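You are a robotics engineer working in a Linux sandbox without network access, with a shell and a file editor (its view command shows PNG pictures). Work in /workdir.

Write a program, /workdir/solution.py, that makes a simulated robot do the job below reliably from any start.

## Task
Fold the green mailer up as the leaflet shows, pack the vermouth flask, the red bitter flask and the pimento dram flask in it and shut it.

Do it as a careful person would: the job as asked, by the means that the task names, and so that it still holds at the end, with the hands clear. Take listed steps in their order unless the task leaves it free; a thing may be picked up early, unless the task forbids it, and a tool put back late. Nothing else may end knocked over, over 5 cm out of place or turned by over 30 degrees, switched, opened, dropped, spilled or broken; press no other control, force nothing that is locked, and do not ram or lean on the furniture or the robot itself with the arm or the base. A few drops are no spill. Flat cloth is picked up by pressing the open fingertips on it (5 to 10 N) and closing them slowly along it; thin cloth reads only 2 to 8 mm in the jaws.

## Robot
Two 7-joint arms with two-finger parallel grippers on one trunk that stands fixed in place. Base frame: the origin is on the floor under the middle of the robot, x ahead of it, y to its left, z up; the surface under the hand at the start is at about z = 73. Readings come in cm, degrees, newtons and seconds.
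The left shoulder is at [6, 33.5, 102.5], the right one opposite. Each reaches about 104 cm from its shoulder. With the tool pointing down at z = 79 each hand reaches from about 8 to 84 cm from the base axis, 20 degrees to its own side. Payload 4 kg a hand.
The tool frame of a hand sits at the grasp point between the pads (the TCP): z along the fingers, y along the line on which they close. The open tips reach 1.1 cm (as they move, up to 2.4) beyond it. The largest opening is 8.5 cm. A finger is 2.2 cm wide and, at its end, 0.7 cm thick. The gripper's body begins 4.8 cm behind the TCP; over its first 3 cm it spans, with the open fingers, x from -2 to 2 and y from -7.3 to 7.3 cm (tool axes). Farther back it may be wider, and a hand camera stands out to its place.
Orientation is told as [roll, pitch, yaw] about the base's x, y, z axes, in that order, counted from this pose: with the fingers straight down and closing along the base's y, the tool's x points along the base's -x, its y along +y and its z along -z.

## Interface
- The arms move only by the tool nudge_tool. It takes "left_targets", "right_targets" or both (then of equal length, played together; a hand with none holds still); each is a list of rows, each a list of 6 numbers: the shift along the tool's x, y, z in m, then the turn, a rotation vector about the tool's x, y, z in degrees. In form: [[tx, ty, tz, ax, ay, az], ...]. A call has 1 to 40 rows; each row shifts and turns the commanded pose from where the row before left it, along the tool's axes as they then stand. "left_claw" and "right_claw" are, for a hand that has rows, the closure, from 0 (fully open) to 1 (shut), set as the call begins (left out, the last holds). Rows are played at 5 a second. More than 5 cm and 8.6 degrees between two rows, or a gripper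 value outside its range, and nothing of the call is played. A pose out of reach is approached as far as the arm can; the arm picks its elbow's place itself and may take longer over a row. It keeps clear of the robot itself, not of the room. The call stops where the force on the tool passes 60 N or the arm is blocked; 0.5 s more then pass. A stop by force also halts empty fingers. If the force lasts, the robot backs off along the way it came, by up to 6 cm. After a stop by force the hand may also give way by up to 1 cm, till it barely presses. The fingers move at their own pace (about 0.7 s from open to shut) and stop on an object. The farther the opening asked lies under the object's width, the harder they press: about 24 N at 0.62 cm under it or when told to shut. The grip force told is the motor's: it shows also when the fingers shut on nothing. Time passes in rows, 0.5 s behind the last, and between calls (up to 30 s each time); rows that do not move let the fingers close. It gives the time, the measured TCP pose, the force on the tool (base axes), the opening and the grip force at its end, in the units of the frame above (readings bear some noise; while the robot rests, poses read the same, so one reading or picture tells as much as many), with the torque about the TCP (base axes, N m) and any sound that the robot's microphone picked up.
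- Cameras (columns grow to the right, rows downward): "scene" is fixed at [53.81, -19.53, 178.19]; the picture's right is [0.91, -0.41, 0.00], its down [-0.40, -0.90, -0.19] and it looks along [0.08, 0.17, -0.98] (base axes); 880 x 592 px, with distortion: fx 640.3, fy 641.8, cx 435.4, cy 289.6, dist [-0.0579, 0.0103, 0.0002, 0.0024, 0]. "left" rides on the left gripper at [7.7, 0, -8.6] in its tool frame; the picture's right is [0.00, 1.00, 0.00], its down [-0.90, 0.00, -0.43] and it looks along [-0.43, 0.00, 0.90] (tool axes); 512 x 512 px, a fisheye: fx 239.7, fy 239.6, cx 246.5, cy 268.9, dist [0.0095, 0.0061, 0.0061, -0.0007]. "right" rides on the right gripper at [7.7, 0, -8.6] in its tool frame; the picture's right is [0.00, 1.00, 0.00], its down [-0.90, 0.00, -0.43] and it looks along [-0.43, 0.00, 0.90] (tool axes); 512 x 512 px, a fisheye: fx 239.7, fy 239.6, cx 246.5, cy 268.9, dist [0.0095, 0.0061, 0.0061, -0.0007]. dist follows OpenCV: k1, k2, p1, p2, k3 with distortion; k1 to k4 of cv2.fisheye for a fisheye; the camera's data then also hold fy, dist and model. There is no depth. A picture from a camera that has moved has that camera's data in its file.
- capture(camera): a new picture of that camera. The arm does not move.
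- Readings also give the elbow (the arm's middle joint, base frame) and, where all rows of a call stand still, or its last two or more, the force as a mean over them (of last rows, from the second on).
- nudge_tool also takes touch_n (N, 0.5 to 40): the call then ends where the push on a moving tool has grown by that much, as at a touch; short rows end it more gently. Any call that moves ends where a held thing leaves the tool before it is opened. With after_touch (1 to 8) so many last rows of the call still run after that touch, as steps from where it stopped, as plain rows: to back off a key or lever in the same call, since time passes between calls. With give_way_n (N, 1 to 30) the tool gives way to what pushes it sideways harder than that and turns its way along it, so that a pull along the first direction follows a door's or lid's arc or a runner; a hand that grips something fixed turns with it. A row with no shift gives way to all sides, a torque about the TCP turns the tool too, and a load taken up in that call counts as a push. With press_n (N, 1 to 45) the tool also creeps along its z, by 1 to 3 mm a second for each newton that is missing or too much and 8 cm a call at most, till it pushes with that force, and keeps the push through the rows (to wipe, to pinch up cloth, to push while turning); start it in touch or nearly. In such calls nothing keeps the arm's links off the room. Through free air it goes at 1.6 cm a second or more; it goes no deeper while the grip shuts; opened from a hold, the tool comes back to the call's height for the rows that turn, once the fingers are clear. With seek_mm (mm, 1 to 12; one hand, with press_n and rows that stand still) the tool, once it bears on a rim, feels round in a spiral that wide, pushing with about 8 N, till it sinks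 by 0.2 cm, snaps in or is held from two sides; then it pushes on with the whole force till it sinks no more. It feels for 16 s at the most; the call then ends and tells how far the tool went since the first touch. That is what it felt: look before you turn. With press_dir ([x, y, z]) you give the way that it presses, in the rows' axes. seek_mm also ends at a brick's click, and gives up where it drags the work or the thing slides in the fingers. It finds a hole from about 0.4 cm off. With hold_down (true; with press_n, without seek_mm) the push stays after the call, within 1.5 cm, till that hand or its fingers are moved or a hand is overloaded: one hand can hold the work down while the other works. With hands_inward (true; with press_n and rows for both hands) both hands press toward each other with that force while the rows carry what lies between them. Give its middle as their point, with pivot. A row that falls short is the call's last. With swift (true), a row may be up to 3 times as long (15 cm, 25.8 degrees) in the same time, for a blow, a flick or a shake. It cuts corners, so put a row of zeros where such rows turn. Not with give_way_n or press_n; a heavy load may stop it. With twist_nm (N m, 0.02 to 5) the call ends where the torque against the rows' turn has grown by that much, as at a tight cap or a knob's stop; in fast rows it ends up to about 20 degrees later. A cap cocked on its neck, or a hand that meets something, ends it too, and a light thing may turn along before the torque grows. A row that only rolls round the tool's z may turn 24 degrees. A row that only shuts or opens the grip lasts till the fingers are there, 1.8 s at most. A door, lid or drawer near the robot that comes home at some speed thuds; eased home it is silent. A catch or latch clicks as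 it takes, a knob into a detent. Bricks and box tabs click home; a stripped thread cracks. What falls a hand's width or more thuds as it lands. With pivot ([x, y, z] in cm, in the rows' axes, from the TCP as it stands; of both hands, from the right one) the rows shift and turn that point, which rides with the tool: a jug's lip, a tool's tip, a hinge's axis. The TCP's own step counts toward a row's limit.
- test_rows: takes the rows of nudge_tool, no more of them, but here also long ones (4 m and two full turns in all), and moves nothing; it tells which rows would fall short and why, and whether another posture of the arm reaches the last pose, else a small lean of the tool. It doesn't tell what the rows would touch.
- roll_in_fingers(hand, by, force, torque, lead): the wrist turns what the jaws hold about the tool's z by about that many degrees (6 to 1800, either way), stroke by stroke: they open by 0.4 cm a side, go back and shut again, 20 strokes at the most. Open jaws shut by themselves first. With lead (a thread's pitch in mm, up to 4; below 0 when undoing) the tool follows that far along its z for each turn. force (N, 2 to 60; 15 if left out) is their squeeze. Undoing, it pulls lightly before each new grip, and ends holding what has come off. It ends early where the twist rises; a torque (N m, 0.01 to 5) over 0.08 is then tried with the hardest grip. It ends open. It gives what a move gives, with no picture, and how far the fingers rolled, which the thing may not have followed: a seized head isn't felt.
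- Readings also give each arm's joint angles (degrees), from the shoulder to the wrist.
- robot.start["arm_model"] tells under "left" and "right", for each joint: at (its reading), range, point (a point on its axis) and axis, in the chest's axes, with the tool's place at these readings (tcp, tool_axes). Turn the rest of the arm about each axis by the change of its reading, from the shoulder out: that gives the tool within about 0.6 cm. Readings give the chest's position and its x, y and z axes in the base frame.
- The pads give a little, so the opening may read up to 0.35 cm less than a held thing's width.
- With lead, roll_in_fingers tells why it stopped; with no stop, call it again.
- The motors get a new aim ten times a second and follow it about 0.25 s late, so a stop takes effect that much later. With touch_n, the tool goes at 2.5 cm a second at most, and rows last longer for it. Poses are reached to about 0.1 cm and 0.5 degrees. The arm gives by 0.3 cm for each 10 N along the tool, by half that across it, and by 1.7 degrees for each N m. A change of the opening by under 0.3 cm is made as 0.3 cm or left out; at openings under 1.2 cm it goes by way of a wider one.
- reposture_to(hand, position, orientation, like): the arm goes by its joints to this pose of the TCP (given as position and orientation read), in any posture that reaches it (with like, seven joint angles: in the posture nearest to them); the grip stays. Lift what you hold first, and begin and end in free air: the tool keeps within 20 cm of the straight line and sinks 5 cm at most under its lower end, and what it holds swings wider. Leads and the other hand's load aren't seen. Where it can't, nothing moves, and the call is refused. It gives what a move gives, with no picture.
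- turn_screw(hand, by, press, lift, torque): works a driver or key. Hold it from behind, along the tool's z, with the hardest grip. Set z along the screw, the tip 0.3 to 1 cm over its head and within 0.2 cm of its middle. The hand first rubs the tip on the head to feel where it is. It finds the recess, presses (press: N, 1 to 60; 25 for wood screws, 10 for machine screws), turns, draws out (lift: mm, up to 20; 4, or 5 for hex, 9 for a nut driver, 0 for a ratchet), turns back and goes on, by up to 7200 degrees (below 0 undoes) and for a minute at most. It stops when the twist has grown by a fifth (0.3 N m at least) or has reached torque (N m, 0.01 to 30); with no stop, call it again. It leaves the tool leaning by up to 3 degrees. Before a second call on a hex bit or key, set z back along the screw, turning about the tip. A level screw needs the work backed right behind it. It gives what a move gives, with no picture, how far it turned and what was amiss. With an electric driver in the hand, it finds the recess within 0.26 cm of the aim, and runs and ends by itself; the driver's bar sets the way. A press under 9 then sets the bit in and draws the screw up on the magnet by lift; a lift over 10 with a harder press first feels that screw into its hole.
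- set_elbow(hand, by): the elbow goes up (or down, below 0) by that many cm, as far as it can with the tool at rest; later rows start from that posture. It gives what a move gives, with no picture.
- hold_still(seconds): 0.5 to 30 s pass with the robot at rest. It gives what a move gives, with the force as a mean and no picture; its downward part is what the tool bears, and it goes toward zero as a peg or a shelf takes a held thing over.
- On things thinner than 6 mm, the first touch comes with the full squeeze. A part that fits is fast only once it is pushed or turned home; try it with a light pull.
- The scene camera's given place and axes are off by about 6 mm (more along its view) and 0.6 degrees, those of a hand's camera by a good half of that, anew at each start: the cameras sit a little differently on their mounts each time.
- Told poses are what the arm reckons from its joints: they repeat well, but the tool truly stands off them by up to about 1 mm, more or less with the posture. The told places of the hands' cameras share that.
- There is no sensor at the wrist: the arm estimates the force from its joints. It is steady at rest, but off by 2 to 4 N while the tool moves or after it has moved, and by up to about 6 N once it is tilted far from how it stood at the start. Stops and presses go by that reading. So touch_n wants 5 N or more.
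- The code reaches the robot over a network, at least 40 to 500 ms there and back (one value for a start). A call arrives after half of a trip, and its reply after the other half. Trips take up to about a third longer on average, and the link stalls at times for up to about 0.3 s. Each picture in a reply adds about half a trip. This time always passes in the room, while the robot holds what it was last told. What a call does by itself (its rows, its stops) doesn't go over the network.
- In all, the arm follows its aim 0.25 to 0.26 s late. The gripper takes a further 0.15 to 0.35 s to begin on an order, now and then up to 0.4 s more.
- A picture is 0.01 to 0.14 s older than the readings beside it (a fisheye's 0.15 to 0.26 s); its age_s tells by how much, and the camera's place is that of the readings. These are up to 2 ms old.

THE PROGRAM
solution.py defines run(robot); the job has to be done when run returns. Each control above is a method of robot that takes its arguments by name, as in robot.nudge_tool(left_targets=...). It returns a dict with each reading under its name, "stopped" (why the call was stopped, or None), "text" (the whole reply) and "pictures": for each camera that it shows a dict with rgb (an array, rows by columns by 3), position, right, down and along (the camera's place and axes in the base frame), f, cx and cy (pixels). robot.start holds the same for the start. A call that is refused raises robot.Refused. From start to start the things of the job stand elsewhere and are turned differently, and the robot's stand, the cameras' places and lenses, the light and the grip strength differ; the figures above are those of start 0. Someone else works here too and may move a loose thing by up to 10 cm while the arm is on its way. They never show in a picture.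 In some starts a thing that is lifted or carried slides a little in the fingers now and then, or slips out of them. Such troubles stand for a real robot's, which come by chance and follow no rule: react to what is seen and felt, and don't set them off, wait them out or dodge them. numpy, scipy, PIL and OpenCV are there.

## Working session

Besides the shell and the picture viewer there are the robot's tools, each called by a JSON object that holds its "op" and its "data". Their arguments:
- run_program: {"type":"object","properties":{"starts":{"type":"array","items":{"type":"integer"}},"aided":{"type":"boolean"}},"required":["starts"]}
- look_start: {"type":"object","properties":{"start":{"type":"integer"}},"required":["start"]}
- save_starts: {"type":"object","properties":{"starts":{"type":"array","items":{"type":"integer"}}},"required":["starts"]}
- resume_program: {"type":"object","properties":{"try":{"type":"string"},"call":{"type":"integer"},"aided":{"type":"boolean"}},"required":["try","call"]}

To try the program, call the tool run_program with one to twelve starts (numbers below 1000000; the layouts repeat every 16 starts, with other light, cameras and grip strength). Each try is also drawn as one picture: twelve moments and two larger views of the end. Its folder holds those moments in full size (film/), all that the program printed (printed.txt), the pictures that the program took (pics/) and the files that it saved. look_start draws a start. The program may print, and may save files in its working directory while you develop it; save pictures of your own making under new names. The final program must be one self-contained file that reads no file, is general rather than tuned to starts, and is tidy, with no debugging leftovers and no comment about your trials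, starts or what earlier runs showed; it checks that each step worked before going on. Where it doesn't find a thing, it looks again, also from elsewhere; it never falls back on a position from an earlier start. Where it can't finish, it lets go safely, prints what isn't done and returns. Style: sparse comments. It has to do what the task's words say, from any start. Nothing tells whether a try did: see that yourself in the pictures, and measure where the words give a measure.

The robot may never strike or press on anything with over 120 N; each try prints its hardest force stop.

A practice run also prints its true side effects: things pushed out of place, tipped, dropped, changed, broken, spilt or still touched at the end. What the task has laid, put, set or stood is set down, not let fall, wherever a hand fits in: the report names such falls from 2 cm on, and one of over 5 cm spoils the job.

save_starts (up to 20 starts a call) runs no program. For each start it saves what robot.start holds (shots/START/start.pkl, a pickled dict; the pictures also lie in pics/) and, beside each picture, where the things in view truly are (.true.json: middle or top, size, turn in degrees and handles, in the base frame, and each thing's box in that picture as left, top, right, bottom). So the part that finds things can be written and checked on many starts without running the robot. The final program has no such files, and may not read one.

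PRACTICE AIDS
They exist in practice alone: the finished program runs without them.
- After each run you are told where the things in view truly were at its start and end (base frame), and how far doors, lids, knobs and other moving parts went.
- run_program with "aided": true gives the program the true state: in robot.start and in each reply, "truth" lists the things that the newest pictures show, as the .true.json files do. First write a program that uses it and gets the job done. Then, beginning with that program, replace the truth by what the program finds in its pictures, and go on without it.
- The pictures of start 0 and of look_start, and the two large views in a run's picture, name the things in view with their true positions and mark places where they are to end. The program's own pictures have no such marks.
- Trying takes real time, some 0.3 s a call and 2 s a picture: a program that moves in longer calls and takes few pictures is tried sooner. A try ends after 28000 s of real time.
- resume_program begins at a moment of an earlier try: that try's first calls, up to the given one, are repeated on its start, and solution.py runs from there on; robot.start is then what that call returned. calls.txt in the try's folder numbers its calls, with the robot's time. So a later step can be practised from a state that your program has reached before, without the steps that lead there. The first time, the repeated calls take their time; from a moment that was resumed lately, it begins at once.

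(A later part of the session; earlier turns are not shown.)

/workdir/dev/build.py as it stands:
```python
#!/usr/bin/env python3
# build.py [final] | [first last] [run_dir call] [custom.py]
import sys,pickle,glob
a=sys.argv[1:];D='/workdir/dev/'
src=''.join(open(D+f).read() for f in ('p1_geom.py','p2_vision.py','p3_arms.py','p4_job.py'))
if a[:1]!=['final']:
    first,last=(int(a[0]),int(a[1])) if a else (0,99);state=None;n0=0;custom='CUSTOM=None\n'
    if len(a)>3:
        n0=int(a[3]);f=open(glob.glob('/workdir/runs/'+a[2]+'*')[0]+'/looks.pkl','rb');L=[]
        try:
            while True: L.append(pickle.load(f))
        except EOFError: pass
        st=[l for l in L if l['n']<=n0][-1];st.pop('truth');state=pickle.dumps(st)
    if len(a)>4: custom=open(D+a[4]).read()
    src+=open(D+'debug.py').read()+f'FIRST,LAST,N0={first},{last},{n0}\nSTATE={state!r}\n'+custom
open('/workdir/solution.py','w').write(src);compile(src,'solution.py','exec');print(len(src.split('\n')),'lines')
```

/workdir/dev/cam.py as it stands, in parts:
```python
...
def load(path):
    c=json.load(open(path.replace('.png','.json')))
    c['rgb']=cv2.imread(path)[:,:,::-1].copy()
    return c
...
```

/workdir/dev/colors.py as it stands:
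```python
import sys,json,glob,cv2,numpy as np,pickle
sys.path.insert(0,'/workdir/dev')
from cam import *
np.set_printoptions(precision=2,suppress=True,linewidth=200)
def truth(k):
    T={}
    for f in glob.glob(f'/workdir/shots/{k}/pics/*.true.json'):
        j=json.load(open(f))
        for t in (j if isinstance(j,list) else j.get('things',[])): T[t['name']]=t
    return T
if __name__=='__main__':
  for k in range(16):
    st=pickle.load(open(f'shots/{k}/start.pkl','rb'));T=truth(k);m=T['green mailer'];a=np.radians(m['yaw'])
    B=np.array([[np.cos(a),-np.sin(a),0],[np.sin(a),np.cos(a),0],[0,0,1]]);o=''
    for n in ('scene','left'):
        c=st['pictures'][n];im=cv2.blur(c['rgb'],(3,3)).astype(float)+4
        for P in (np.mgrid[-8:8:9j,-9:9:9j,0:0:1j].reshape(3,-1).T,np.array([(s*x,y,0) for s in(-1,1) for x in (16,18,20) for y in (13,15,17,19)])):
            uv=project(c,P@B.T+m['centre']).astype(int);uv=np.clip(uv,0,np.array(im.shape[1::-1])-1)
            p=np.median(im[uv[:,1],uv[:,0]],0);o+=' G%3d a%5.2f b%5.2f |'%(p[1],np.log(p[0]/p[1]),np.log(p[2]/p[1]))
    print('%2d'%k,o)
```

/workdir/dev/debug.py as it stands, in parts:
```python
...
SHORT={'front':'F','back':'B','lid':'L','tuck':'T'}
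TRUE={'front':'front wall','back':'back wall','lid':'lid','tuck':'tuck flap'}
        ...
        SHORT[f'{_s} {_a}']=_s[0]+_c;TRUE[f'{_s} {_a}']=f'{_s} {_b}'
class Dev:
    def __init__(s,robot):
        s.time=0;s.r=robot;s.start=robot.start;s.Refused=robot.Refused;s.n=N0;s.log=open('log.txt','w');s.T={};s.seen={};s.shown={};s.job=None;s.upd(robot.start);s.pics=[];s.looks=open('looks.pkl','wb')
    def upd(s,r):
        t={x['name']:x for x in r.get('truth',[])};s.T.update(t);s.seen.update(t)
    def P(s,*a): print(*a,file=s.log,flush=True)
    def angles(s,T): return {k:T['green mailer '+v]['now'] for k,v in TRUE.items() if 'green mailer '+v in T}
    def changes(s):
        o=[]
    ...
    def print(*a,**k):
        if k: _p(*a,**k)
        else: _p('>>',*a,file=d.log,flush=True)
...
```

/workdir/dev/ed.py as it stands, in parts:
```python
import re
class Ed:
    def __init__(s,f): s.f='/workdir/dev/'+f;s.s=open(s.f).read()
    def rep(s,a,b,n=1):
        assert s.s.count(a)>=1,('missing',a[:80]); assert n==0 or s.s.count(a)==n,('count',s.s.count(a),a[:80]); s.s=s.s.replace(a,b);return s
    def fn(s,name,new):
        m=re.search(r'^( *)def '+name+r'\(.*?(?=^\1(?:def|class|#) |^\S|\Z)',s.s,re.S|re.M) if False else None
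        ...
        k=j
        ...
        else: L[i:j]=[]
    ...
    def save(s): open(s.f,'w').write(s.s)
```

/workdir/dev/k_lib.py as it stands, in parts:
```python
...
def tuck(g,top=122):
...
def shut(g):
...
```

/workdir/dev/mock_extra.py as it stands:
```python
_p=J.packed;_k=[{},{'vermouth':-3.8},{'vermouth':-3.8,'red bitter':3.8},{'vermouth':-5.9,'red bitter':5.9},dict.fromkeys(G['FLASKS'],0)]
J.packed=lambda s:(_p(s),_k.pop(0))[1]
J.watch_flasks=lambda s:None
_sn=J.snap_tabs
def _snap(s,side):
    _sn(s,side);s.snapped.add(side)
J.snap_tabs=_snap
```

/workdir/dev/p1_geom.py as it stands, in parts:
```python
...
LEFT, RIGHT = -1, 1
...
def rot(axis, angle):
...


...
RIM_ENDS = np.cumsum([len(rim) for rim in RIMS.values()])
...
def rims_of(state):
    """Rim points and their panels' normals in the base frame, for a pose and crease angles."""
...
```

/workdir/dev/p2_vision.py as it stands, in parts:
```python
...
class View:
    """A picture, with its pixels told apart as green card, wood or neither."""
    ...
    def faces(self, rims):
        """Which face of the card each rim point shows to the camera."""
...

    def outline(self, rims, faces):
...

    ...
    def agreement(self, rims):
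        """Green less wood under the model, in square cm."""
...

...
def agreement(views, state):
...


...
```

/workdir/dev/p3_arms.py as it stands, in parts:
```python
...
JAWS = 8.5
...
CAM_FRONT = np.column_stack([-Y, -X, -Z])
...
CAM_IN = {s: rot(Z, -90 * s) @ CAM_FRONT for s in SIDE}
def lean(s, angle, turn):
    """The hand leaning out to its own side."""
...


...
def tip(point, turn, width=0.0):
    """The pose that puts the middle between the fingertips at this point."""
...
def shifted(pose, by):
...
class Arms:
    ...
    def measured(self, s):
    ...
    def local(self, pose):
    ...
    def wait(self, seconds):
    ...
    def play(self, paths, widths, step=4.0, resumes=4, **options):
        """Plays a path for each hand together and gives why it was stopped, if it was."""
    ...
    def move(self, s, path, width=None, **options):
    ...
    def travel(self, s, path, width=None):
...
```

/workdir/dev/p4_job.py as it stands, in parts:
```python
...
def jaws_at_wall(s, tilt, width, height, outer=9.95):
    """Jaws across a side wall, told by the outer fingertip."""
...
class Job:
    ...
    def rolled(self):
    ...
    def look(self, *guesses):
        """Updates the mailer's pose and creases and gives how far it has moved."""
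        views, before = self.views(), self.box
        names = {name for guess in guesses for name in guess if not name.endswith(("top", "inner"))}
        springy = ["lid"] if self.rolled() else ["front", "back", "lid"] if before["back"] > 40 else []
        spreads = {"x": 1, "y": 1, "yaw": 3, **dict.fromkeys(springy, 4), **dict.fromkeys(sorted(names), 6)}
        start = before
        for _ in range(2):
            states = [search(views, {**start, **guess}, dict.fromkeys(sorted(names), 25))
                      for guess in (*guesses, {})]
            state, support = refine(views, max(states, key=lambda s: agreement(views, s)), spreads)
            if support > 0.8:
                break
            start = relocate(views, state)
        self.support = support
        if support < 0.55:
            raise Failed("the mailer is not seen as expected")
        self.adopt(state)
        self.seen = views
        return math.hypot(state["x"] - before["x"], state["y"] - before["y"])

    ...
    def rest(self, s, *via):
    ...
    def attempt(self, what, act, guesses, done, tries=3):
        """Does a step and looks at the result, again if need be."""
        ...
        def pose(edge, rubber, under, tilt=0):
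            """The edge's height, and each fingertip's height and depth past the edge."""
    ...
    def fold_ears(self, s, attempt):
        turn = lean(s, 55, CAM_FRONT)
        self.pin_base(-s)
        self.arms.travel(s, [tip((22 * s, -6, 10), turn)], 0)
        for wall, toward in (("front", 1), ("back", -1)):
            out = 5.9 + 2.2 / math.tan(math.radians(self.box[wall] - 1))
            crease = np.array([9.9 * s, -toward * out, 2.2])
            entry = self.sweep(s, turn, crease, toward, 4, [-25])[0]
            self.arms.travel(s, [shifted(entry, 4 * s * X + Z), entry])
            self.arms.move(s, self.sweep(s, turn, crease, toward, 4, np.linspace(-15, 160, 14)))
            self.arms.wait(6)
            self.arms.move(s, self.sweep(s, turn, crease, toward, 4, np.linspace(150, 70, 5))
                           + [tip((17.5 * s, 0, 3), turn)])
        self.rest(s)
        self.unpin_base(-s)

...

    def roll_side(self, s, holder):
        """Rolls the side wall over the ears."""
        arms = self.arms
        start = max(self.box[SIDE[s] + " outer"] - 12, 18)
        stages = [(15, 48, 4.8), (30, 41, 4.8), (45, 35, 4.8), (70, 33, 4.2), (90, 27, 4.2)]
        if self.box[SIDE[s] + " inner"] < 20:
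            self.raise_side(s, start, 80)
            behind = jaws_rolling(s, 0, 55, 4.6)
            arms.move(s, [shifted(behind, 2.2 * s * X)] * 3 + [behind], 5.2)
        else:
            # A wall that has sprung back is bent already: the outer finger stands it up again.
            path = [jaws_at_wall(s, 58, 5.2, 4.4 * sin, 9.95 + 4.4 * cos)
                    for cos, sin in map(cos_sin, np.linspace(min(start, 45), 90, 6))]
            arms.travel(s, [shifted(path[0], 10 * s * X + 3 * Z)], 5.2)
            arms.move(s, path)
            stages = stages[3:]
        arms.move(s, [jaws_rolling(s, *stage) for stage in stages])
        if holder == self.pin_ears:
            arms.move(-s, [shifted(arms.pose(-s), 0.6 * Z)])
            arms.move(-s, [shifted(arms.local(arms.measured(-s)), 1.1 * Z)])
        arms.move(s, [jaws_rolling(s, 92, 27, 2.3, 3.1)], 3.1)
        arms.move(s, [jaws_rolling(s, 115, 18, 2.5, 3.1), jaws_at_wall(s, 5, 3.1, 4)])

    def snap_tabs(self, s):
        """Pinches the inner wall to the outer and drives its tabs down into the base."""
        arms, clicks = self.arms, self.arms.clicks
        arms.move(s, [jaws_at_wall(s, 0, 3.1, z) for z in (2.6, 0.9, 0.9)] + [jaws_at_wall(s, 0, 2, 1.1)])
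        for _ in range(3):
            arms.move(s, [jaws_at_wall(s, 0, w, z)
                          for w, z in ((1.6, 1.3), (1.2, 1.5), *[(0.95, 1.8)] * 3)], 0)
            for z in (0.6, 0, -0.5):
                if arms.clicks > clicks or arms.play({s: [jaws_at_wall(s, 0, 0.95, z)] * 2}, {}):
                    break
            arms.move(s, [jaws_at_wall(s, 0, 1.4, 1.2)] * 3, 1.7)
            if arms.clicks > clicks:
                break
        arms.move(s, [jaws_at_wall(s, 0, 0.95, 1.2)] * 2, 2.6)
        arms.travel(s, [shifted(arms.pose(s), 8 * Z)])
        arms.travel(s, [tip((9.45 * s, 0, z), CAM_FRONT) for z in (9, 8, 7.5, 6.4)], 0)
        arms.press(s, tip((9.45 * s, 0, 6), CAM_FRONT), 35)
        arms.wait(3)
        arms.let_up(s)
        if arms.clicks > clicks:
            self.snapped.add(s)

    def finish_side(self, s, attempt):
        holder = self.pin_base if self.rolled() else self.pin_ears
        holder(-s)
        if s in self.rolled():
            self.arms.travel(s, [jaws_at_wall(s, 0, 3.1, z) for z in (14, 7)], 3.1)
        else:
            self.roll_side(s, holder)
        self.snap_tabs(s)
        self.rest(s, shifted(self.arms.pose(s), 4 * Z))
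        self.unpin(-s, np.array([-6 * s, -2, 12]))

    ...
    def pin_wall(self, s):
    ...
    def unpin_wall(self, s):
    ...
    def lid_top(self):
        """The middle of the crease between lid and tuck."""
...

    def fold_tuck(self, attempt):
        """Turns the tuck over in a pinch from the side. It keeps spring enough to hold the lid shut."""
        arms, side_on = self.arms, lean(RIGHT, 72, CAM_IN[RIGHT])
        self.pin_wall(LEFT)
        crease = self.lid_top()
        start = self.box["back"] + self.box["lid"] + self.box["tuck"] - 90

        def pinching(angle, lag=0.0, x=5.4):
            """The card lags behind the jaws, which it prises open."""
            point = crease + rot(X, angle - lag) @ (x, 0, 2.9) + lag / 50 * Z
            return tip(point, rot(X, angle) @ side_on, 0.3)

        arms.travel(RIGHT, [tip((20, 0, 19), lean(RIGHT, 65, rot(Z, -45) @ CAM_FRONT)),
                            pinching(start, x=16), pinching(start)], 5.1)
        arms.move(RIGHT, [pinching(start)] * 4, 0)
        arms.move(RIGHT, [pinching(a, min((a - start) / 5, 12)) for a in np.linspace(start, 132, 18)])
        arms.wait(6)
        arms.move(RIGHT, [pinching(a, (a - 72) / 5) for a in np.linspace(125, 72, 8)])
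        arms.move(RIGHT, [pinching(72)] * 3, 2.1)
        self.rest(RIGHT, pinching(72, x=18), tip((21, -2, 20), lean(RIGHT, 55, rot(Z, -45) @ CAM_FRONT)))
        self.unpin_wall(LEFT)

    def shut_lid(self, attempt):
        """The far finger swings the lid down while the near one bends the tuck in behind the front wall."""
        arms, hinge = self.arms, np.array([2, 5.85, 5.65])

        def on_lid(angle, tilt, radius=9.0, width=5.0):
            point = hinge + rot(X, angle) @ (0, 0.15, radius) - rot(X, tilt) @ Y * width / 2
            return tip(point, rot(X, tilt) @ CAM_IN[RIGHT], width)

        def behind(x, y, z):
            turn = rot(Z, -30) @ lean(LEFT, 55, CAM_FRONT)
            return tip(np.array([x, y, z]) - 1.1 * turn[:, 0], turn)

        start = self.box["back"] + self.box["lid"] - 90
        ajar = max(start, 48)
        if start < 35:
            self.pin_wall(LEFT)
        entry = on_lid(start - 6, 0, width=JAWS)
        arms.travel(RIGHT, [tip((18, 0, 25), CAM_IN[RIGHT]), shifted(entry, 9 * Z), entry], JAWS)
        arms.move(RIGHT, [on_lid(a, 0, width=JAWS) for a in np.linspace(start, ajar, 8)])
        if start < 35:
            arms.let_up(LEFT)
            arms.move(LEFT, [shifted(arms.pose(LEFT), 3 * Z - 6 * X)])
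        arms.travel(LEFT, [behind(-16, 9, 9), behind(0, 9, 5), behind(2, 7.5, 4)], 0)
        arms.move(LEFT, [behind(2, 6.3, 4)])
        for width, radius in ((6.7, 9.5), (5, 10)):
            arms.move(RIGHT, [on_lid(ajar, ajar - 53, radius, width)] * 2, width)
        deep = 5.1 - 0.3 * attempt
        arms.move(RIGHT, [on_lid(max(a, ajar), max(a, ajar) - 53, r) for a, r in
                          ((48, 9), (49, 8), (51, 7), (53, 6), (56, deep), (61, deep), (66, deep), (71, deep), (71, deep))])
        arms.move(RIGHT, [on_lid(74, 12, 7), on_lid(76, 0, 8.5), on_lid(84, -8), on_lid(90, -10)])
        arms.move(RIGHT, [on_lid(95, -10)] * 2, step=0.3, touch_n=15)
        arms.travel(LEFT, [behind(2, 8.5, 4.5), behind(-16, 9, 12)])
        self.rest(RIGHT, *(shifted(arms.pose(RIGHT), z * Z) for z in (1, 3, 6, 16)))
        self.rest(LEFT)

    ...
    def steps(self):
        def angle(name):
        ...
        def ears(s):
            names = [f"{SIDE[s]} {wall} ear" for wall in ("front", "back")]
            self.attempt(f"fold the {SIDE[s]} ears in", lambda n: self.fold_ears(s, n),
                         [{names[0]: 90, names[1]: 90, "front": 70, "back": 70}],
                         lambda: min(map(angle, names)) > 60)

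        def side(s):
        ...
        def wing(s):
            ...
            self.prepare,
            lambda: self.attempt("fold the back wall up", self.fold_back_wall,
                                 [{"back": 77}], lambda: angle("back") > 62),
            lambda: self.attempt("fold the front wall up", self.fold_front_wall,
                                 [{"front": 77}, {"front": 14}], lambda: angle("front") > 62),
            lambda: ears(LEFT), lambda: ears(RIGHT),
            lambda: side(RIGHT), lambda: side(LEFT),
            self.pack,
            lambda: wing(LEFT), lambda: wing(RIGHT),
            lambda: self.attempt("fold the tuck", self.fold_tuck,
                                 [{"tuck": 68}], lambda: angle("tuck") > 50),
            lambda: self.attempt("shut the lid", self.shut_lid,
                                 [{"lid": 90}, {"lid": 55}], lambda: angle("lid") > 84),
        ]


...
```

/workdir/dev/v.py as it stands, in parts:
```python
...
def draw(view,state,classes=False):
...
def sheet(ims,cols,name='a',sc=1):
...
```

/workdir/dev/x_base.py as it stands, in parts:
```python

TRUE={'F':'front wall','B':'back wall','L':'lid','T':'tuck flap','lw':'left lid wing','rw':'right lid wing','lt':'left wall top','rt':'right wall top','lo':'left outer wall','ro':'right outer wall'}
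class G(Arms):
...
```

```bash
cd /workdir; grep -n -A24 "def tuck" runs/027_start1/solution.py | head -60; head -28 runs/027_start1/log.txt | cut -c1-200; tail -22 runs/027_start1/solution.py; for r in 035 036 040; do head -3 runs/${r}_start1/calls.txt | cut -c1-200; done
```

```text
301:def tuck(g,top=122):
302-    H=np.array([0,6.1,17.1]);R0=lean(1,72,CAMIN[1])
303-    def T(a,w=0.3,x=5.4):
304-        Q=rot(X,a);p,R=tip([x,0,2.9],R0,w);return H+Q@p,Q@R
305-    g.go(right=[tip([20,0,19],lean(1,65,rot(Z,-45)@UP)),T(0,x=16),T(0)],right_claw=0.4)
306-    g.move(right=[T(0)]*4,right_claw=1,tag='pinch')
307-    for a0,a1 in ((0,45),(45,90),(90,top)): g.move(right=[T(a) for a in np.linspace(a0,a1,7)[1:]],tag='tuck')
308-    g.wait(6)
309-    g.move(right=[T(a) for a in np.linspace(top,75,7)[1:]],tag='rel')
310-    g.move(right=[T(75)]*3,right_claw=0.75,tag='open')
311-    g.go(right=[T(75,x=18)],tag='out')
312-def shut(g):
313-    H=np.array([2.0,6.05,5.65])
314-    def S(L,tilt,w,r=8.5,up=0):
315-        R=rot(X,tilt)@CAMIN[1];q=H+rot(X,L)@np.array([0,0.15,r])+Z*up
316-        return tip(q-rot(X,tilt)@Y*w/2,R,w)
317-    g.go(right=[tip([18,0,24],lean(1,30,rot(Z,-45)@UP)),S(-12,0,8.5,up=9),S(-12,0,8.5)],right_claw=0)
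318-    g.move(right=[S(a,0,8.5) for a in np.linspace(0,30,5)],tag='lid')
319-    g.move(right=[S(a,np.interp(a,[30,57],[0,25]),8.5) for a in np.linspace(35,57,5)],tag='lid')
320-    g.cap('scene')
321-    for w in (7,5.5,4.5,3.7):
322-        g.move(right=[S(57,25,w)]*2,right_claw=1-w/8.5,tag='close')
323-    g.cap('right')
324-    g.move(right=[S(a,a-32,w) for a in (61,65,69)],tag='in')
325-    g.move(right=[S(69,37,5)]*2,right_claw=1-5/8.5,tag='open')
1 cap scene  box 43.0,16.7,73.1 -91 t0 T=1 lfe=90 rfe=90 lbe=90 lo=90 ro=90 lt=93 rt=94 li=86 ri=86
2  t=354 r 10.53,-2.58,8.55 f0,1,3 w0.0 | box 0.0,0.0,0.1 -91 t0 F=89 B=89 L=-1 T=1 lfe=90 rfe=90 ro=90 lt=93 rt=94 ri=86 
3 hold t=355 r 10.47,-2.57,7.67 f4,-2,22 w0.0 | F=89 B=89 L=-1 T=1 lfe=90 rfe=90 ro=90 lt=93 rt=94 ri=86 
4  t=360 l -14.18,8.63,11.20 f-4,3,-1 w0.0 | F=89 L=-1 rfe=90 lbe=90 lo=90 ro=90 lt=93 rt=94 li=86 ri=86 
5 wing t=362 l -12.04,3.23,11.15 f-7,4,-1 w0.0 | box -0.1,-0.1,0.2 -90 t0 L=4 lfe=90 rfe=90 lbe=90 lo=90 ro=90 lt=93 rt=94 li=86 ri=86 lw=76 
6 wing t=364 l -7.99,4.36,11.21 f-5,-2,-2 w0.0 | box -0.1,-0.1,0.1 -90 t0 B=89 L=-4 rfe=90 lbe=90 lo=90 ro=90 lt=93 rt=94 li=86 ri=86 lw=167 
7 wait t=370 l -8.02,4.36,11.21 f-5,-2,-1 w0.0 r 10.39,-2.56,7.65 f3,-1,22 w0.0 | box -0.1,-0.1,0.1 -91 t0 B=89 L=-4 rfe=90 lbe=90 lo=90 ro=90 lt=93 rt=94 li=86 ri=86 lw=166 
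8 rel t=373 l -19.73,-0.11,11.83 f-2,3,-1 w0.0 | F=89 lfe=90 rfe=90 lbe=90 lo=90 ro=90 lt=93 rt=94 li=86 ri=86 lw=98 
9 unhold t=374 r 10.48,-2.54,7.85 f-1,1,3 w0.0 | F=89 lfe=90 rfe=90 lbe=90 lo=90 ro=90 lt=93 rt=94 li=86 ri=86 lw=98 
10 unhold t=375 r 18.52,-4.71,15.56 f-2,2,-2 w0.0 | box 0.0,-0.1,0.1 -91 t0 L=-1 lfe=90 rfe=90 lbe=90 lo=90 ro=90 lt=93 rt=94 li=86 ri=86 lw=98 
11  t=378 l -10.52,-2.59,8.53 f-3,2,1 w0.0 | F=89 B=89 L=-1 lfe=90 rfe=90 lbe=90 lo=90 lt=93 rt=94 li=86 lw=98 
12 hold t=379 l -10.49,-2.52,7.62 f-2,-1,19 w0.0 | F=89 B=89 L=-1 lfe=90 rfe=90 lbe=90 lo=90 lt=94 rt=94 li=86 lw=98 
13  t=384 r 7.82,6.16,20.68 f-2,3,-1 w5.1 | box 0.0,0.0,0.1 -91 t0 F=89 B=89 L=-1 T=1 lfe=90 lbe=90 lo=90 lt=94 rt=94 li=86 lw=98 
  resync right [ 0.14  0.06 -0.06]
14 pinch t=387 r 7.61,6.13,20.80 f1,3,-2 w0.3 | box 0.0,0.0,0.2 -91 t0 F=89 B=89 T=1 lfe=90 lbe=90 lo=90 lt=94 rt=94 li=86 lw=98 
15 tuck t=389 r 7.62,3.40,19.80 f0,2,4 w0.3 | box 0.0,0.0,0.2 -90 t0 F=89 B=89 L=1 T=44 lfe=90 lbe=90 lo=90 lt=94 rt=94 li=86 lw=98 
16 tuck t=390 r 7.65,2.33,17.18 f2,2,2 w0.3 | box -0.0,0.1,0.2 -90 t0 F=89 B=89 L=1 T=89 lfe=90 lbe=90 lo=90 lt=94 rt=94 li=86 lw=98 
17 tuck t=392 r 7.61,2.84,15.21 f1,2,2 w0.3 | F=89 L=2 T=121 lfe=90 lbe=90 lo=90 lt=94 rt=94 li=86 ri=86 lw=98 
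18 wait t=399 l -10.51,-2.32,7.61 f-2,-1,22 w0.0 r 7.63,2.85,15.18 f1,3,3 w0.3 | box -0.0,0.1,0.1 -90 t0 F=89 L=2 T=121 lfe=90 lbe=90 lo=90 lt=94 rt=94 li=86 ri=86 lw=98 
19 rel t=401 r 7.61,2.42,18.11 f-2,3,2 w0.3 | F=89 B=90 L=1 T=75 lfe=90 lbe=90 lo=90 lt=94 rt=94 li=86 lw=98 
20 open t=403 r 7.58,2.45,18.06 f-1,3,0 w2.1 | F=89 B=90 T=71 lfe=90 lbe=90 lo=90 lt=94 rt=94 li=86 lw=98 
21 out t=404 r 20.23,2.38,18.06 f-3,3,0 w2.1 | F=89 B=90 T=71 lfe=90 lbe=90 lo=90 lt=94 rt=94 li=86 lw=98 
  resync right [-0.06 -0.2   0.02]
22 cap scene  F=89 B=90 T=71 lfe=90 lbe=90 lo=90 lt=94 li=86 lw=98
23  t=407 r 14.16,8.81,11.13 f0,2,0 w0.0 | F=89 lfe=90 lbe=90 lo=90 ro=90 lt=94 rt=94 li=86 ri=86 lw=98 
  resync right [-0.08  0.12  0.01]
24 wing t=410 r 12.08,3.26,11.08 f3,5,-0 w0.0 | box -0.0,0.1,0.3 -90 t1 lfe=90 rfe=90 lbe=90 lo=90 ro=90 lt=94 rt=94 li=86 ri=86 lw=98 rw=72 
25 wing t=411 r 8.11,4.38,11.08 f1,0,0 w0.0 | box -0.0,0.1,0.2 -90 t0 L=-4 lfe=90 lbe=90 lo=90 ro=90 lt=94 rt=94 li=86 ri=86 lw=98 rw=160 
        return tip(q-rot(X,tilt)@Y*w/2,R,w)
    g.go(right=[tip([18,0,24],lean(1,30,rot(Z,-45)@UP)),S(-12,0,8.5,up=9),S(-12,0,8.5)],right_claw=0)
    g.move(right=[S(a,0,8.5) for a in np.linspace(0,30,5)],tag='lid')
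    g.move(right=[S(a,np.interp(a,[30,57],[0,25]),8.5) for a in np.linspace(35,57,5)],tag='lid')
    g.cap('scene')
    for w in (7,5.5,4.5,3.7):
        g.move(right=[S(57,25,w)]*2,right_claw=1-w/8.5,tag='close')
    g.cap('right')
    g.move(right=[S(a,a-32,w) for a in (61,65,69)],tag='in')
    g.move(right=[S(69,37,5)]*2,right_claw=1-5/8.5,tag='open')
    g.move(right=[S(70,10,5),S(72,-5,5),S(80,-8,5)],tag='down')
    g.move(right=[S(90,-10,5)],tag='down')
    g.move(right=[S(94,-10,5)],tag='down')
    g.cap('right');g.wait(6)
    g.move(right=[S(90,-10,5,up=1)],tag='up')
    g.move(right=[S(90,-10,5,up=6)],tag='up')
def run(robot):
    g=Rig(robot);g.cap('scene');reframe(g)
    hold_wall(g,1);wing(g,-1);unhold(g,1,d=[8,-2,8])
    hold_wall(g,-1);tuck(g);g.cap('scene');wing(g,1);g.cap('scene')
    shut(g)
    unhold(g,-1,d=[-10,-2,8]);g.go(right=[tip([22,-10,16],UP)]);g.cap('scene')
1 0.2 s capture
2 5.8 s nudge_tool
3 9.5 s nudge_tool
1 0.2 s capture
2 5.8 s nudge_tool
3 9.5 s nudge_tool
1 0.2 s capture
2 5.8 s nudge_tool
3 9.5 s nudge_tool
```

```bash
cd /workdir
cat dev/t6.py; grep -h '^##' runs/041_start14/log.txt | head -24 | cut -c1-150; awk '/==== step 7/,/==== step 8/' runs/041_start8/log.txt | grep -B8 -A3 '>> red' | cut -c1-170;  awk '/==== step 7/,/==== step 8/' runs/041_start0/log.txt | grep -B8 -A3 '>> verm' | cut -c1-170
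```

```text
from v import *
exec(open('/workdir/dev/p3_arms.py').read()+open('/workdir/dev/p4_job.py').read())
class R:
    def __init__(s,k): s.start=pickle.load(open(f'/workdir/shots/{k}/start.pkl','rb'))
out=[]
for k in range(16):
    j=Job(R(k));t=time.time();j.survey();c0=j.site_cost(j.box);j.rest_upright=j.stand_up=lambda *a:0;room=j.keep_out();im=np.dstack([j.table*70]*3).astype(np.uint8);im[room==0]+=np.uint8((0,0,60));im[footprint({**FLAT,**j.site})>0]+=np.uint8((0,80,0))
    parked=[]
    def ln(kind,col):
        _,at,h=j.flasks[kind];e=cells(at+np.outer((-2.3,2.3),rot(Z,h)[:,0]));cv2.line(im,tuple(e[0]),tuple(e[1]),col,7)
    for kind in j.flasks: ln(kind,(255,255,255))
    j.haul=lambda p:0;j.set_down=lambda p,w:0
    def carry(kind,put): put(kind);parked.append(kind[0]);ln(kind,(0,255,255))
    j.carry=carry;j.clear_way()
    st=j.box;S=[]
    for _ in range(4):
        p=drag_path(st,j.site);sp,n=drag_stroke(p);S.append((sp[-1],sp[1],n,len(p)));st=p[n-1]
        if n==len(p): break
    print(k,*map(float,j.site.values()),'cost %.0f from %.0f'%(j.site_cost(j.site),c0),S,parked,'%.0fs'%(time.time()-t))
    out.append(cv2.copyMakeBorder(im.transpose(1,0,2)[::-1,::-1],2,2,2,2,0,value=(0,0,255)))
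sheet(out,4)
## survey n=0 t=0 sup 0.00 err -0.28,-0.27,-0.4 
## look n=11 t=27 sup 0.98 err -0.32,-0.28,-0.3 
## look n=29 t=72 sup 0.98 err -0.30,-0.23,-0.4 
## look n=37 t=86 sup 0.99 err -0.33,-0.24,-0.6 
## look n=41 t=91 sup 0.98 err -0.30,-0.26,-0.7 
## look n=49 t=105 sup 0.99 err -0.38,-0.24,-0.2 
## look n=53 t=110 sup 0.98 err -0.32,-0.25,-0.2 
## look n=61 t=123 sup 0.99 err -0.42,-0.24,0.2 
## calibrate n=71 t=144 sup 0.99 err -0.03,0.05,0.3 
## look n=76 t=152 sup 0.97 err -0.05,-0.02,0.2 
## look n=89 t=192 sup 0.91 err -0.06,0.01,-0.5 B 18/17
## look n=99 t=227 sup 0.98 err -0.03,0.04,0.3 B 78/?
## look n=105 t=236 sup 0.97 err -0.03,0.08,0.4 
## look n=113 t=256 sup 0.92 err -0.06,0.07,0.2 F 20/21
## look n=123 t=286 sup 0.98 err 0.14,0.05,0.2 F 105/?
## look n=129 t=298 sup 0.90 err 0.13,0.12,0.4 F 106/77
## look n=144 t=342 sup 0.97 err 0.01,0.05,0.2 F 69/? B 66/? lfe 67/82 lbe 94/92
## look n=150 t=354 sup 0.91 err -0.01,0.07,0.3 lfe 67/82
## look n=165 t=400 sup 0.98 err 0.01,0.08,0.2 F 68/? B 68/? lfe 67/82 rfe 89/96 rbe 97/95
## look n=171 t=411 sup 0.91 err 0.00,0.03,0.2 lfe 67/82 rfe 89/96
## look n=185 t=449 sup 0.98 err 0.00,0.14,0.1 lfe 67/82 rfe 89/96 ro 46/46
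## look n=198 t=472 sup 0.97 err 0.04,0.08,0.2 F 90/92 B 91/92 lfe 67/87 lbe 94/100
## look n=235 t=542 sup 0.96 err 0.03,0.13,-0.5 B 78/? lfe 67/77 lbe 94/83 ro 49/51 rt 55/38 ri 45/70
## look n=250 t=569 sup 0.95 err 0.02,0.09,-0.4 F 81/84 B 91/92 lfe 67/83 lbe 94/100
313 set_down:960 r -3.8,-0.6,13.3 f-2,3,1 w4.4 |  
314 packed:1024 r -0.0,-1.1,13.3 f-1,1,2 w8.5 |  
>> {'vermouth': np.float64(-3.6715690855557104)}
316 pack:1045 r 26.5,-2.1,13.5 f0,1,2 w8.5 |  
317 take:911 r 36.1,2.3,10.0 f-1,2,-0 w6.6 | R(45.6,-25.0,74.1 y-91 t0) 
318 take:913 cap R(44.8,-27.0,74.1 y-91 t0)
319 take:921 r 36.6,1.5,5.3 f-1,2,-0 w6.6 |  
320 take:922 r 36.7,1.5,3.9 f-1,-0,6 w6.6 |  TOUCH
>> red bitter flask: a hand was stopped in row 3 (right hand): the force on the tool changed by as much as was asked; the commanded pose now lies on the row's line, as fa
321 withdraw:749 r 36.6,1.6,10.9 f-1,2,1 w6.6 |  
322 withdraw:753 r 36.6,1.4,25.0 f1,-0,1 w6.6 |  
323 rest_upright:737 r 20.9,-4.2,24.3 f-0,-1,0 w6.6 |  
283 pack:1034 r 18.1,-3.1,16.4 f-0,0,1 w0.0 |  
284 packed:1024 r 0.0,-1.1,13.3 f-0,2,-0 w8.5 |  
>> {}
286 pack:1045 r 26.6,-2.0,13.4 f-1,1,0 w8.5 |  
287 take:911 r 35.9,15.4,9.9 f-0,-0,1 w6.6 |  
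289 take:921 r 35.7,15.4,5.1 f0,-0,0 w6.6 | V(64.2,-23.1,74.1 y-88 t0) 
290 take:922 r 35.7,15.4,2.9 f1,-1,1 w6.6 |  
291 take:923 r 35.7,15.4,2.9 f1,-1,1 w0.0 |  
>> vermouth flask: the flask is not in the jaws
292 withdraw:749 r 35.7,15.4,10.0 f-0,-1,1 w0.0 |  
293 withdraw:753 r 35.9,15.5,25.0 f-0,-1,0 w0.0 |  
294 rest_upright:737 r 22.9,-5.2,24.3 f1,1,1 w0.0 |  
```

```bash
cd /workdir; cat dev/v.py dev/t5.py; ls runs/041_start14/pics | head -8; ls runs/041_start14/pics | wc -l; grep -l looks.pkl dev/*.py
```

```text
import sys,json,glob,pickle,time
sys.path.insert(0,'/workdir/dev')
exec(open('/workdir/dev/p1_geom.py').read()+open('/workdir/dev/p2_vision.py').read())
from colors import truth
np.set_printoptions(precision=2,suppress=True,linewidth=200)
def mounts0(): return {c:np.zeros(6) for c in ('scene','left','right')}
def start_views(k):
    st=pickle.load(open(f'/workdir/shots/{k}/start.pkl','rb'));m=mounts0()
    return [View(c,st['pictures'][c],m) for c in m]
def draw(view,state,classes=False):
    im=np.asarray(view.picture['rgb'])[:,:,::-1].copy()
    im=(255*(im/255.)**0.8).astype(np.uint8)
    if classes: im=(im*0.6+100*np.dstack([view.wood*0,view.green>0.5,view.wood])).astype(np.uint8)
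    if state:
        r=rims_of(state);px=view.outline(r,view.faces(r))
        for ring in np.split(np.rint(px*8).astype(np.int32),RIM_ENDS[:-1]): cv2.polylines(im,[ring],True,(255,0,255),1,cv2.LINE_AA,3)
        for t in view.edges(r,3)['target']: cv2.circle(im,tuple(np.rint(t).astype(int)),1,(0,255,255),-1)
    return im
def sheet(ims,cols,name='a',sc=1):
    H=max(i.shape[0] for i in ims);W=max(i.shape[1] for i in ims);rows=-(-len(ims)//cols)
    out=np.zeros((rows*H,cols*W,3),np.uint8)
    for k,im in enumerate(ims): out[k//cols*H:k//cols*H+im.shape[0],k%cols*W:k%cols*W+im.shape[1]]=im
    if sc!=1: out=cv2.resize(out,None,fx=sc,fy=sc,interpolation=cv2.INTER_AREA)
    cv2.imwrite(f'/workdir/pics/{name}.jpg',out,[1,90])
from v import *
res=pickle.load(open('fits.pkl','rb'));D={k:[] for k in FLASKS}
for k in range(16):
    V=start_views(k);V[0].mounts.update(res[k][1]);T=truth(k)
    for kind in FLASKS:
        t=T[kind+' flask']
        for v in V:
            f=focus_flask(v,kind,(0,np.array([*t['centre'][:2],73.]),t['yaw']+90),0.8)
            if f[0]<0.7 or np.linalg.norm((f[1]-t['centre'])[:2])>0.9: continue
            G=grid(f[1]+Z*2.2,rot(Z,f[2]),(5.6,3.2),0.4);c=sample(v.colour,v.project(G))
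            c=np.dstack([c[...,1],c[...,0]-c[...,1],c[...,2]-c[...,1]]);D[kind].append(c-c[6:11,7:12].mean((0,1)))
np.set_printoptions(precision=1,linewidth=250)
print('along',np.arange(-5.6,5.7,0.4))
for kind in D:
    A=np.array(D[kind]);print(kind,len(A))
    for ch in range(3):
        for row in (8,10,13):
            print('Lab'[ch],'%.1f'%((row-8)*0.4),' '.join('%3d'%x for x in 10*A[:,row,:,ch].mean(0)),' sd',' '.join('%d'%x for x in 10*A[:,row,::3,ch].std(0)))
000_left.json
000_left.png
000_right.json
000_right.png
000_scene.json
000_scene.png
012_scene.json
012_scene.png
184
dev/build.py
dev/debug.py
```

```bash
cd /workdir; cat runs/041_start14/pics/012_scene.json | head -c 700; echo; ls runs/041_start14/pics | grep png | sed -n 1,40p | tr '\n' ' '; python3 - <<'EOF'
import pickle
f=open('/workdir/runs/041_start14/looks.pkl','rb')
for i in range(3):
    l=pickle.load(f);print(l['tag'],l['n'],l['pics'],l['guesses'])
EOF
```

```text
{"position": [0.34, 7.57, 207.83], "right": [0.0251, -0.9997, 0.0], "down": [-0.9454, -0.0237, -0.3251], "along": [0.325, 0.0082, -0.9457], "f": 758.3, "cx": 435.4, "cy": 289.6, "fy": 760.0, "dist": [-0.0579, 0.0103, 0.0002, 0.0024, 0], "model": "radial", "age_s": 0.116}
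000_left.png 000_right.png 000_scene.png 012_scene.png 013_left.png 014_right.png 019_right.png 036_scene.png 037_left.png 038_right.png 046_scene.png 047_left.png 048_right.png 051_scene.png 052_left.png 053_right.png 061_scene.png 062_left.png 063_right.png 065_scene.png 066_left.png 067_right.png 075_scene.png 076_left.png 077_right.png 078_scene.png 080_left.png 081_right.png 084_left.png 085_right.png 088_left.png 089_right.png 093_scene.png 094_left.png 095_right.png 110_scene.png 111_left.png 112_right.png 122_scene.png 123_left.png survey 0 [] ()
look 11 [('scene', 9), ('left', 10), ('right', 11)] ()
look 29 [('right', 14), ('scene', 27), ('left', 28), ('right', 29)] ()
```

```bash
cd /workdir/dev; cat > replay.py <<'EOF'
# replay.py RUNGLOB [n]: re-runs Job.look on the recorded pictures with the current code
from v import *
import re,os
exec(open('/workdir/dev/p3_arms.py').read()+open('/workdir/dev/p4_job.py').read())
src=open('/workdir/dev/debug.py').read();exec(src[src.index('SHORT='):src.index('class Dev')])
def records(d):
    f=open(d+'/looks.pkl','rb');L=[]
    try:
        while True: L.append(pickle.load(f))
    except EOFError: pass
    files=sorted(p for p in glob.glob(d+'/pics/*.png') if not os.path.basename(p).startswith('000'))
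    files.sort(key=lambda p:int(os.path.basename(p).split('_')[0]));i=0;T={}
    for l in L:
        l['files']=files[i:i+len(l['pics'])];i+=len(l['pics']);T={**T,**l['truth']};l['all']=T
    return L
def load(p,mounts):
    pic=json.load(open(p[:-3]+'json'));pic['rgb']=cv2.imread(p)[:,:,::-1]
    return View(p.split('_')[-1][:-4],pic,mounts)
def redo(prev,l,box=None):
    j=Job.__new__(Job);j.arms=type('A',(),{})();j.mounts=dict(l['mounts']);j.box=dict(box or prev['box']);j.snapped=set()
    for k in l['box']:
        if k.endswith(('top','inner')) or (l['box']['right outer']>80 and k.endswith('ear')): j.box[k]=l['box'][k]
    V=[load(p,j.mounts) for p in l['files'][-3:]];j.views=lambda:V
    try: j.look(*l['guesses'])
    except Failed: pass
    return j,V
if __name__=='__main__':
    for d in sorted(glob.glob('/workdir/runs/'+sys.argv[1]+'*')):
        L=records(d);out=[]
        for prev,l in zip(L,L[1:]):
            if l['tag']!='look' or not l['guesses']: continue
            j,V=redo(prev,l);names={n for g in l['guesses'] for n in g if not n.endswith(('top','inner'))}
            o=['%s %.0f>%.0f/%.0f'%(SHORT[n],l['box'][n],j.box[n],l['all']['green mailer '+TRUE[n]]['now']) for n in sorted(names) if 'green mailer '+TRUE[n] in l['truth'] and max(abs(x[n]-l['all']['green mailer '+TRUE[n]]['now']) for x in(l['box'],j.box))>5]
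            if o: out.append('n%d '%l['n']+' '.join(o))
        print(d[-8:],'; '.join(out),flush=True)
EOF
python3 - <<'EOF'
import sys;sys.argv=['x'];sys.path.insert(0,'/workdir/dev')
from replay import *
ims=[]
for d,n in (('041_start14',123),('041_start8',418)):
    L=records('/workdir/runs/'+d);i=[l['n'] for l in L].index(n);l=L[i]
    V=[load(p,l['mounts']) for p in l['files'][-3:]]
    name='front' if n==123 else 'tuck'
    for v in V:
        print(d,v.camera,[round(v.agreement(rims_of({**l['box'],name:a}))) for a in range(45,116,10)])
        r=rims_of(l['box']);px=v.outline(r,v.faces(r));c=np.clip(px[:RIM_ENDS[3]].mean(0).astype(int),200,np.array(v.green.shape[::-1])-200)
        ims.append(draw(v,l['box'])[c[1]-200:c[1]+200,c[0]-200:c[0]+200])
sheet(ims,3)
EOF
```

```text
041_start14 scene [695, 723, 751, 772, 773, 773, 773, 773]
041_start14 left [659, 684, 710, 738, 739, 739, 739, 739]
041_start14 right [641, 666, 692, 716, 714, 714, 714, 714]
041_start8 scene [183, 184, 184, 184, 183, 183, 183, 182]
041_start8 left [269, 273, 271, 271, 271, 270, 270, 271]
041_start8 right [296, 309, 307, 306, 305, 304, 306, 307]
```

View /workdir/pics/a.jpg

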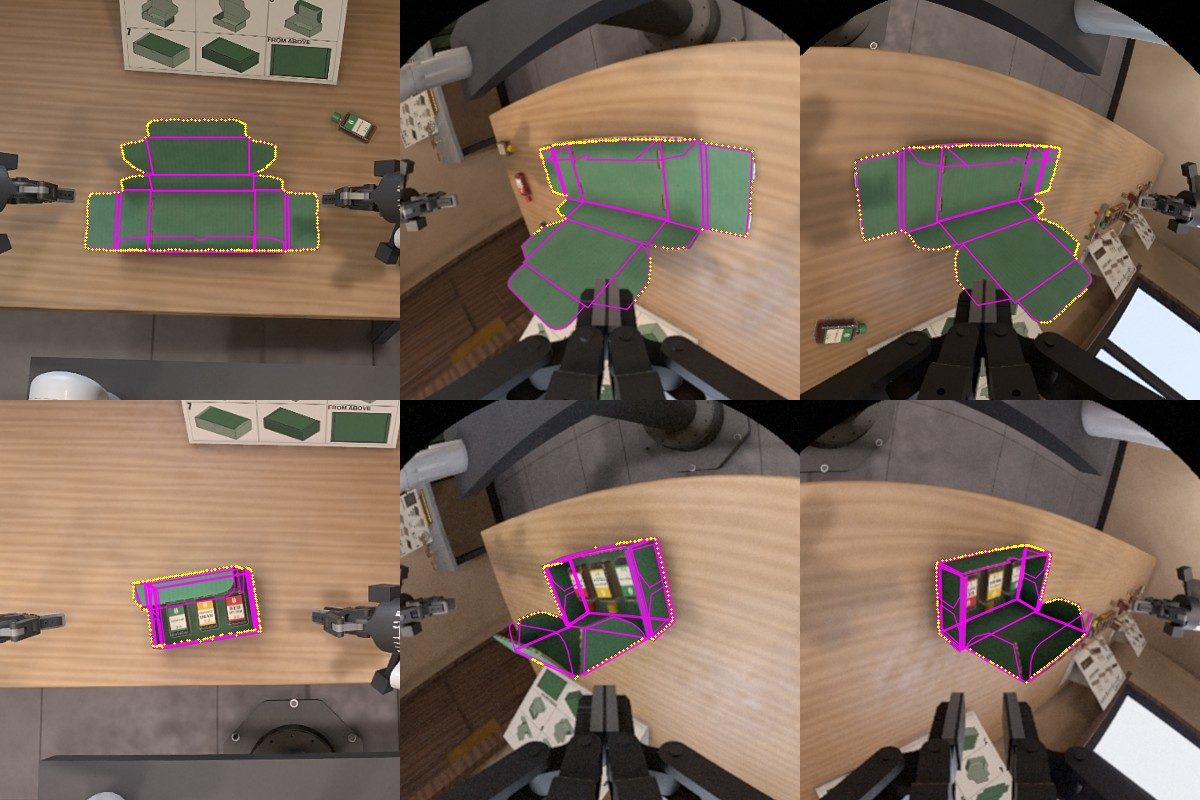

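```bash
cd /workdir/dev; python3 - <<'EOF'
from ed import Ed
v=Ed('p2_vision.py')
v.fn('search','''
def search(views, state, spans, rounds=3, pull=0.0):
    """Coarse fit: tries each free value over its span in turn. A change must gain pull a degree."""
    guess, best = state, agreement(views, state)
    for scale in 0.4 ** np.arange(rounds):
        for name, span in spans.items():
            middle = state[name]
            for change in (0.25, -0.25, 0.5, -0.5, 0.75, -0.75, 1, -1):
                trial = {**state, name: middle + change * span * scale}
                score = agreement(views, trial) - pull * sum(abs(trial[n] - guess[n]) for n in spans)
                if score > best + 0.3:
                    state, best = trial, score
    return state
''')
v.save()
j=Ed('p4_job.py')
j.rep('''            states = [search(views, {**start, **guess}, dict.fromkeys(sorted(names), 25))
                      for guess in (*guesses, {})]
''','''            states = [search(views, {**start, **guess}, dict.fromkeys(sorted(names), 25), pull=0.4)
                      for guess in (*guesses, {})]
''')
j.rep('''        if holder == self.pin_ears:
            arms.move(-s, [shifted(arms.pose(-s), 0.6 * Z)])
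            arms.move(-s, [shifted(arms.local(arms.measured(-s)), 1.1 * Z)])
''','')
j.rep('def roll_side(self, s, holder):','def roll_side(self, s):').rep('self.roll_side(s, holder)','self.roll_side(s)')
j.rep('''        holder = self.pin_base if self.rolled() else self.pin_ears
        holder(-s)
''','''        (self.pin_base if -s in self.snapped else self.pin_ears)(-s)
''')
j.rep('''        arms.move(s, [jaws_at_wall(s, 0, 0.95, 1.2)] * 2, 2.6)
        arms.travel(s, [shifted(arms.pose(s), 8 * Z)])
''','''        arms.move(s, [jaws_at_wall(s, 0, w, 1.4, 10.3) for w in (2.5, 4.5, 4.5)], 4.5)
        arms.travel(s, [shifted(arms.pose(s), 8 * Z)])
''')
j.rep("math.tan(math.radians(self.box[wall] - 1))","math.tan(math.radians(np.clip(self.box[wall], 64, 78) - 1))")
j.rep("lambda: min(map(angle, names)) > 60)","lambda: min(map(angle, names)) > 50)")
j.fn('fold_tuck','''
    def fold_tuck(self, attempt):
        """Turns the tuck over in a pinch from the side. It keeps spring enough to hold the lid shut."""
        arms, side_on = self.arms, lean(RIGHT, 72, CAM_IN[RIGHT])
        self.pin_wall(LEFT)
        crease = self.lid_top()
        start = self.box["back"] + self.box["lid"] + self.box["tuck"] - 90

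        def pinching(angle, x=5.4):
            return tip(crease + rot(X, angle) @ (x, 0, 2.9), rot(X, angle) @ side_on, 0.3)

        arms.travel(RIGHT, [tip((20, 0, 19), lean(RIGHT, 65, rot(Z, -45) @ CAM_FRONT)),
                            pinching(start, 16), pinching(start)], 5.1)
        arms.move(RIGHT, [pinching(start)] * 4, 0)
        arms.move(RIGHT, [pinching(a) for a in np.linspace(start, 118, 17)])
        arms.wait(5)
        arms.move(RIGHT, [pinching(a) for a in np.linspace(112, 72, 7)])
        arms.move(RIGHT, [pinching(72)] * 3, 2.1)
        self.rest(RIGHT, pinching(72, 18), tip((21, -2, 20), lean(RIGHT, 55, rot(Z, -45) @ CAM_FRONT)))
        self.unpin_wall(LEFT)
''')
j.fn('shut_lid','''
    def shut_lid(self, attempt):
        """Squeezes the tuck toward the lid, swings both down till the tuck is in, and pushes them home."""
        arms = self.arms

        def on_lid(angle, tilt, width):
            """The far fingertip on the lid; the near one reaches over the tuck's crease."""
            point = np.array([1, 5.85, 5.65]) + rot(X, angle) @ (0, 0.15, 8.15)
            return tip(point - rot(X, tilt) @ Y * width / 2, rot(X, tilt) @ CAM_IN[RIGHT], width)

        start = self.box["back"] + self.box["lid"] - 90
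        ajar, pinned = max(start + 2, 48), start < 40
        if pinned:
            self.pin_wall(LEFT)
        entry = on_lid(start - 7, 0, JAWS)
        arms.travel(RIGHT, [tip((18, 0, 25), CAM_IN[RIGHT]), shifted(entry, 9 * Z), entry], JAWS)
        arms.move(RIGHT, [on_lid(a, min(ajar - 62, 0) * (a / ajar) ** 3, JAWS)
                          for a in np.linspace(start, ajar, 9)])
        for tilt, width in ((62, 7.4), (62, 6.3), (60, 5.2), (54, 4.6), (48, 4), (42, 3.4)):
            arms.move(RIGHT, [on_lid(ajar, ajar - tilt, width)] * 2, width)
        if pinned:
            self.unpin_wall(LEFT)
        arms.move(RIGHT, [on_lid(a, a - 42, 3.4) for a in np.linspace(ajar, 74, 7)])
        self.look({"lid": 74, "tuck": 110}, {"lid": 72, "tuck": 65})
        arms.move(RIGHT, [on_lid(74, 25, 3.9)] * 2, 3.9)
        arms.move(RIGHT, [on_lid(74, 18, 4.4)] * 2, 4.4)
        arms.move(RIGHT, [on_lid(a, tilt, 4.4) for a, tilt in ((76, 6), (79, 0), (83, -5), (87, -5))])
        arms.play({RIGHT: [on_lid(96, -5, 4.4)]}, {}, step=0.3, touch_n=25)
        arms.wait(2)
        self.rest(RIGHT, *(shifted(arms.pose(RIGHT), z * Z) for z in (0.5, 1, 3, 6, 16)))
''')
j.rep('''            lambda: wing(LEFT), lambda: wing(RIGHT),
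            lambda: self.attempt("fold the tuck", self.fold_tuck,
                                 [{"tuck": 68}], lambda: angle("tuck") > 50),
''','''            lambda: wing(LEFT),
            lambda: self.attempt("fold the tuck", self.fold_tuck,
                                 [{"tuck": 68}], lambda: angle("tuck") > 45),
            lambda: wing(RIGHT),
''')
j.save()
EOF
time python3 replay.py 041
```

```text
1_start0 n164 rfe 90>90/96
_start14 n144 lfe 67>89/82; n165 rfe 89>89/96
1_start3 n144 lfe 61>87/90; n165 rfe 63>89/94; n237 B 88>88/83 ro 46>46/90
1_start4 n203 rfe 66>90/96; n273 ro 46>46/90
1_start5 n141 rfe 102>90/95; n212 B 91>91/83 ro 46>46/90
1_start8 n175 rfe 73>90/96; n418 T 92>61/55
real	0m30.202s
user	0m29.803s
sys	0m0.331s
```

```bash
cd /workdir
python3 - <<'EOF'
import sys;sys.argv=['x'];sys.path.insert(0,'/workdir/dev')
from replay import *
L=records('/workdir/runs/041_start14');i=[l['n'] for l in L].index(123);print(redo(L[i-1],L[i])[0].box['front'])
EOF
python3 dev/build.py 0 99; python3 dev/mock.py 0; grep -E "FAIL|END|>> [a-z]" /tmp/log.txt; tail -19 /tmp/log.txt | cut -c1-80
```

```text
75.40206373164146
1497 lines
279 calls 694.2
==== END at 310
293 pin_wall:1275 l -10.6,-2.5,8.2 f0,0,0 w0.0 |   
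294 shut_lid:1332 r 1.0,2.9,14.8 f0,0,0 w8.5 |   
295 shut_lid:1333 r 1.0,-4.0,13.3 f0,0,0 w8.5 |   
296 shut_lid:1336 r 1.0,-3.3,13.6 f0,0,0 w7.4 |   
297 shut_lid:1336 r 1.0,-2.7,13.7 f0,0,0 w6.3 |   
298 shut_lid:1336 r 1.0,-2.2,13.8 f0,0,0 w5.2 |   
299 shut_lid:1336 r 1.0,-2.2,13.6 f0,0,0 w4.6 |   
300 shut_lid:1336 r 1.0,-2.1,13.5 f0,0,0 w4.0 |   
301 shut_lid:1336 r 1.0,-2.0,13.3 f0,0,0 w3.4 |   
302 unpin:787 l -10.6,-2.5,9.2 f0,0,0 w0.0 |   
303 unpin:788 l -21.7,-2.4,22.6 f0,0,0 w0.0 |   
304 shut_lid:1339 r 1.0,-4.6,9.1 f0,0,0 w3.4 |   
305 shut_lid:1341 r 1.0,-4.7,9.3 f0,0,0 w3.9 |   
306 shut_lid:1342 r 1.0,-4.7,9.4 f0,0,0 w4.4 |   
307 shut_lid:1343 r 1.0,-4.3,8.6 f0,0,0 w4.4 |   
308 shut_lid:1344 r 1.0,-4.3,7.3 f0,0,0 w4.4 |   
309 shut_lid:1345 |   
310 shut_lid:1346 r 21.7,-2.4,22.6 f0,0,0 w4.4 |   
==== END at 310
```

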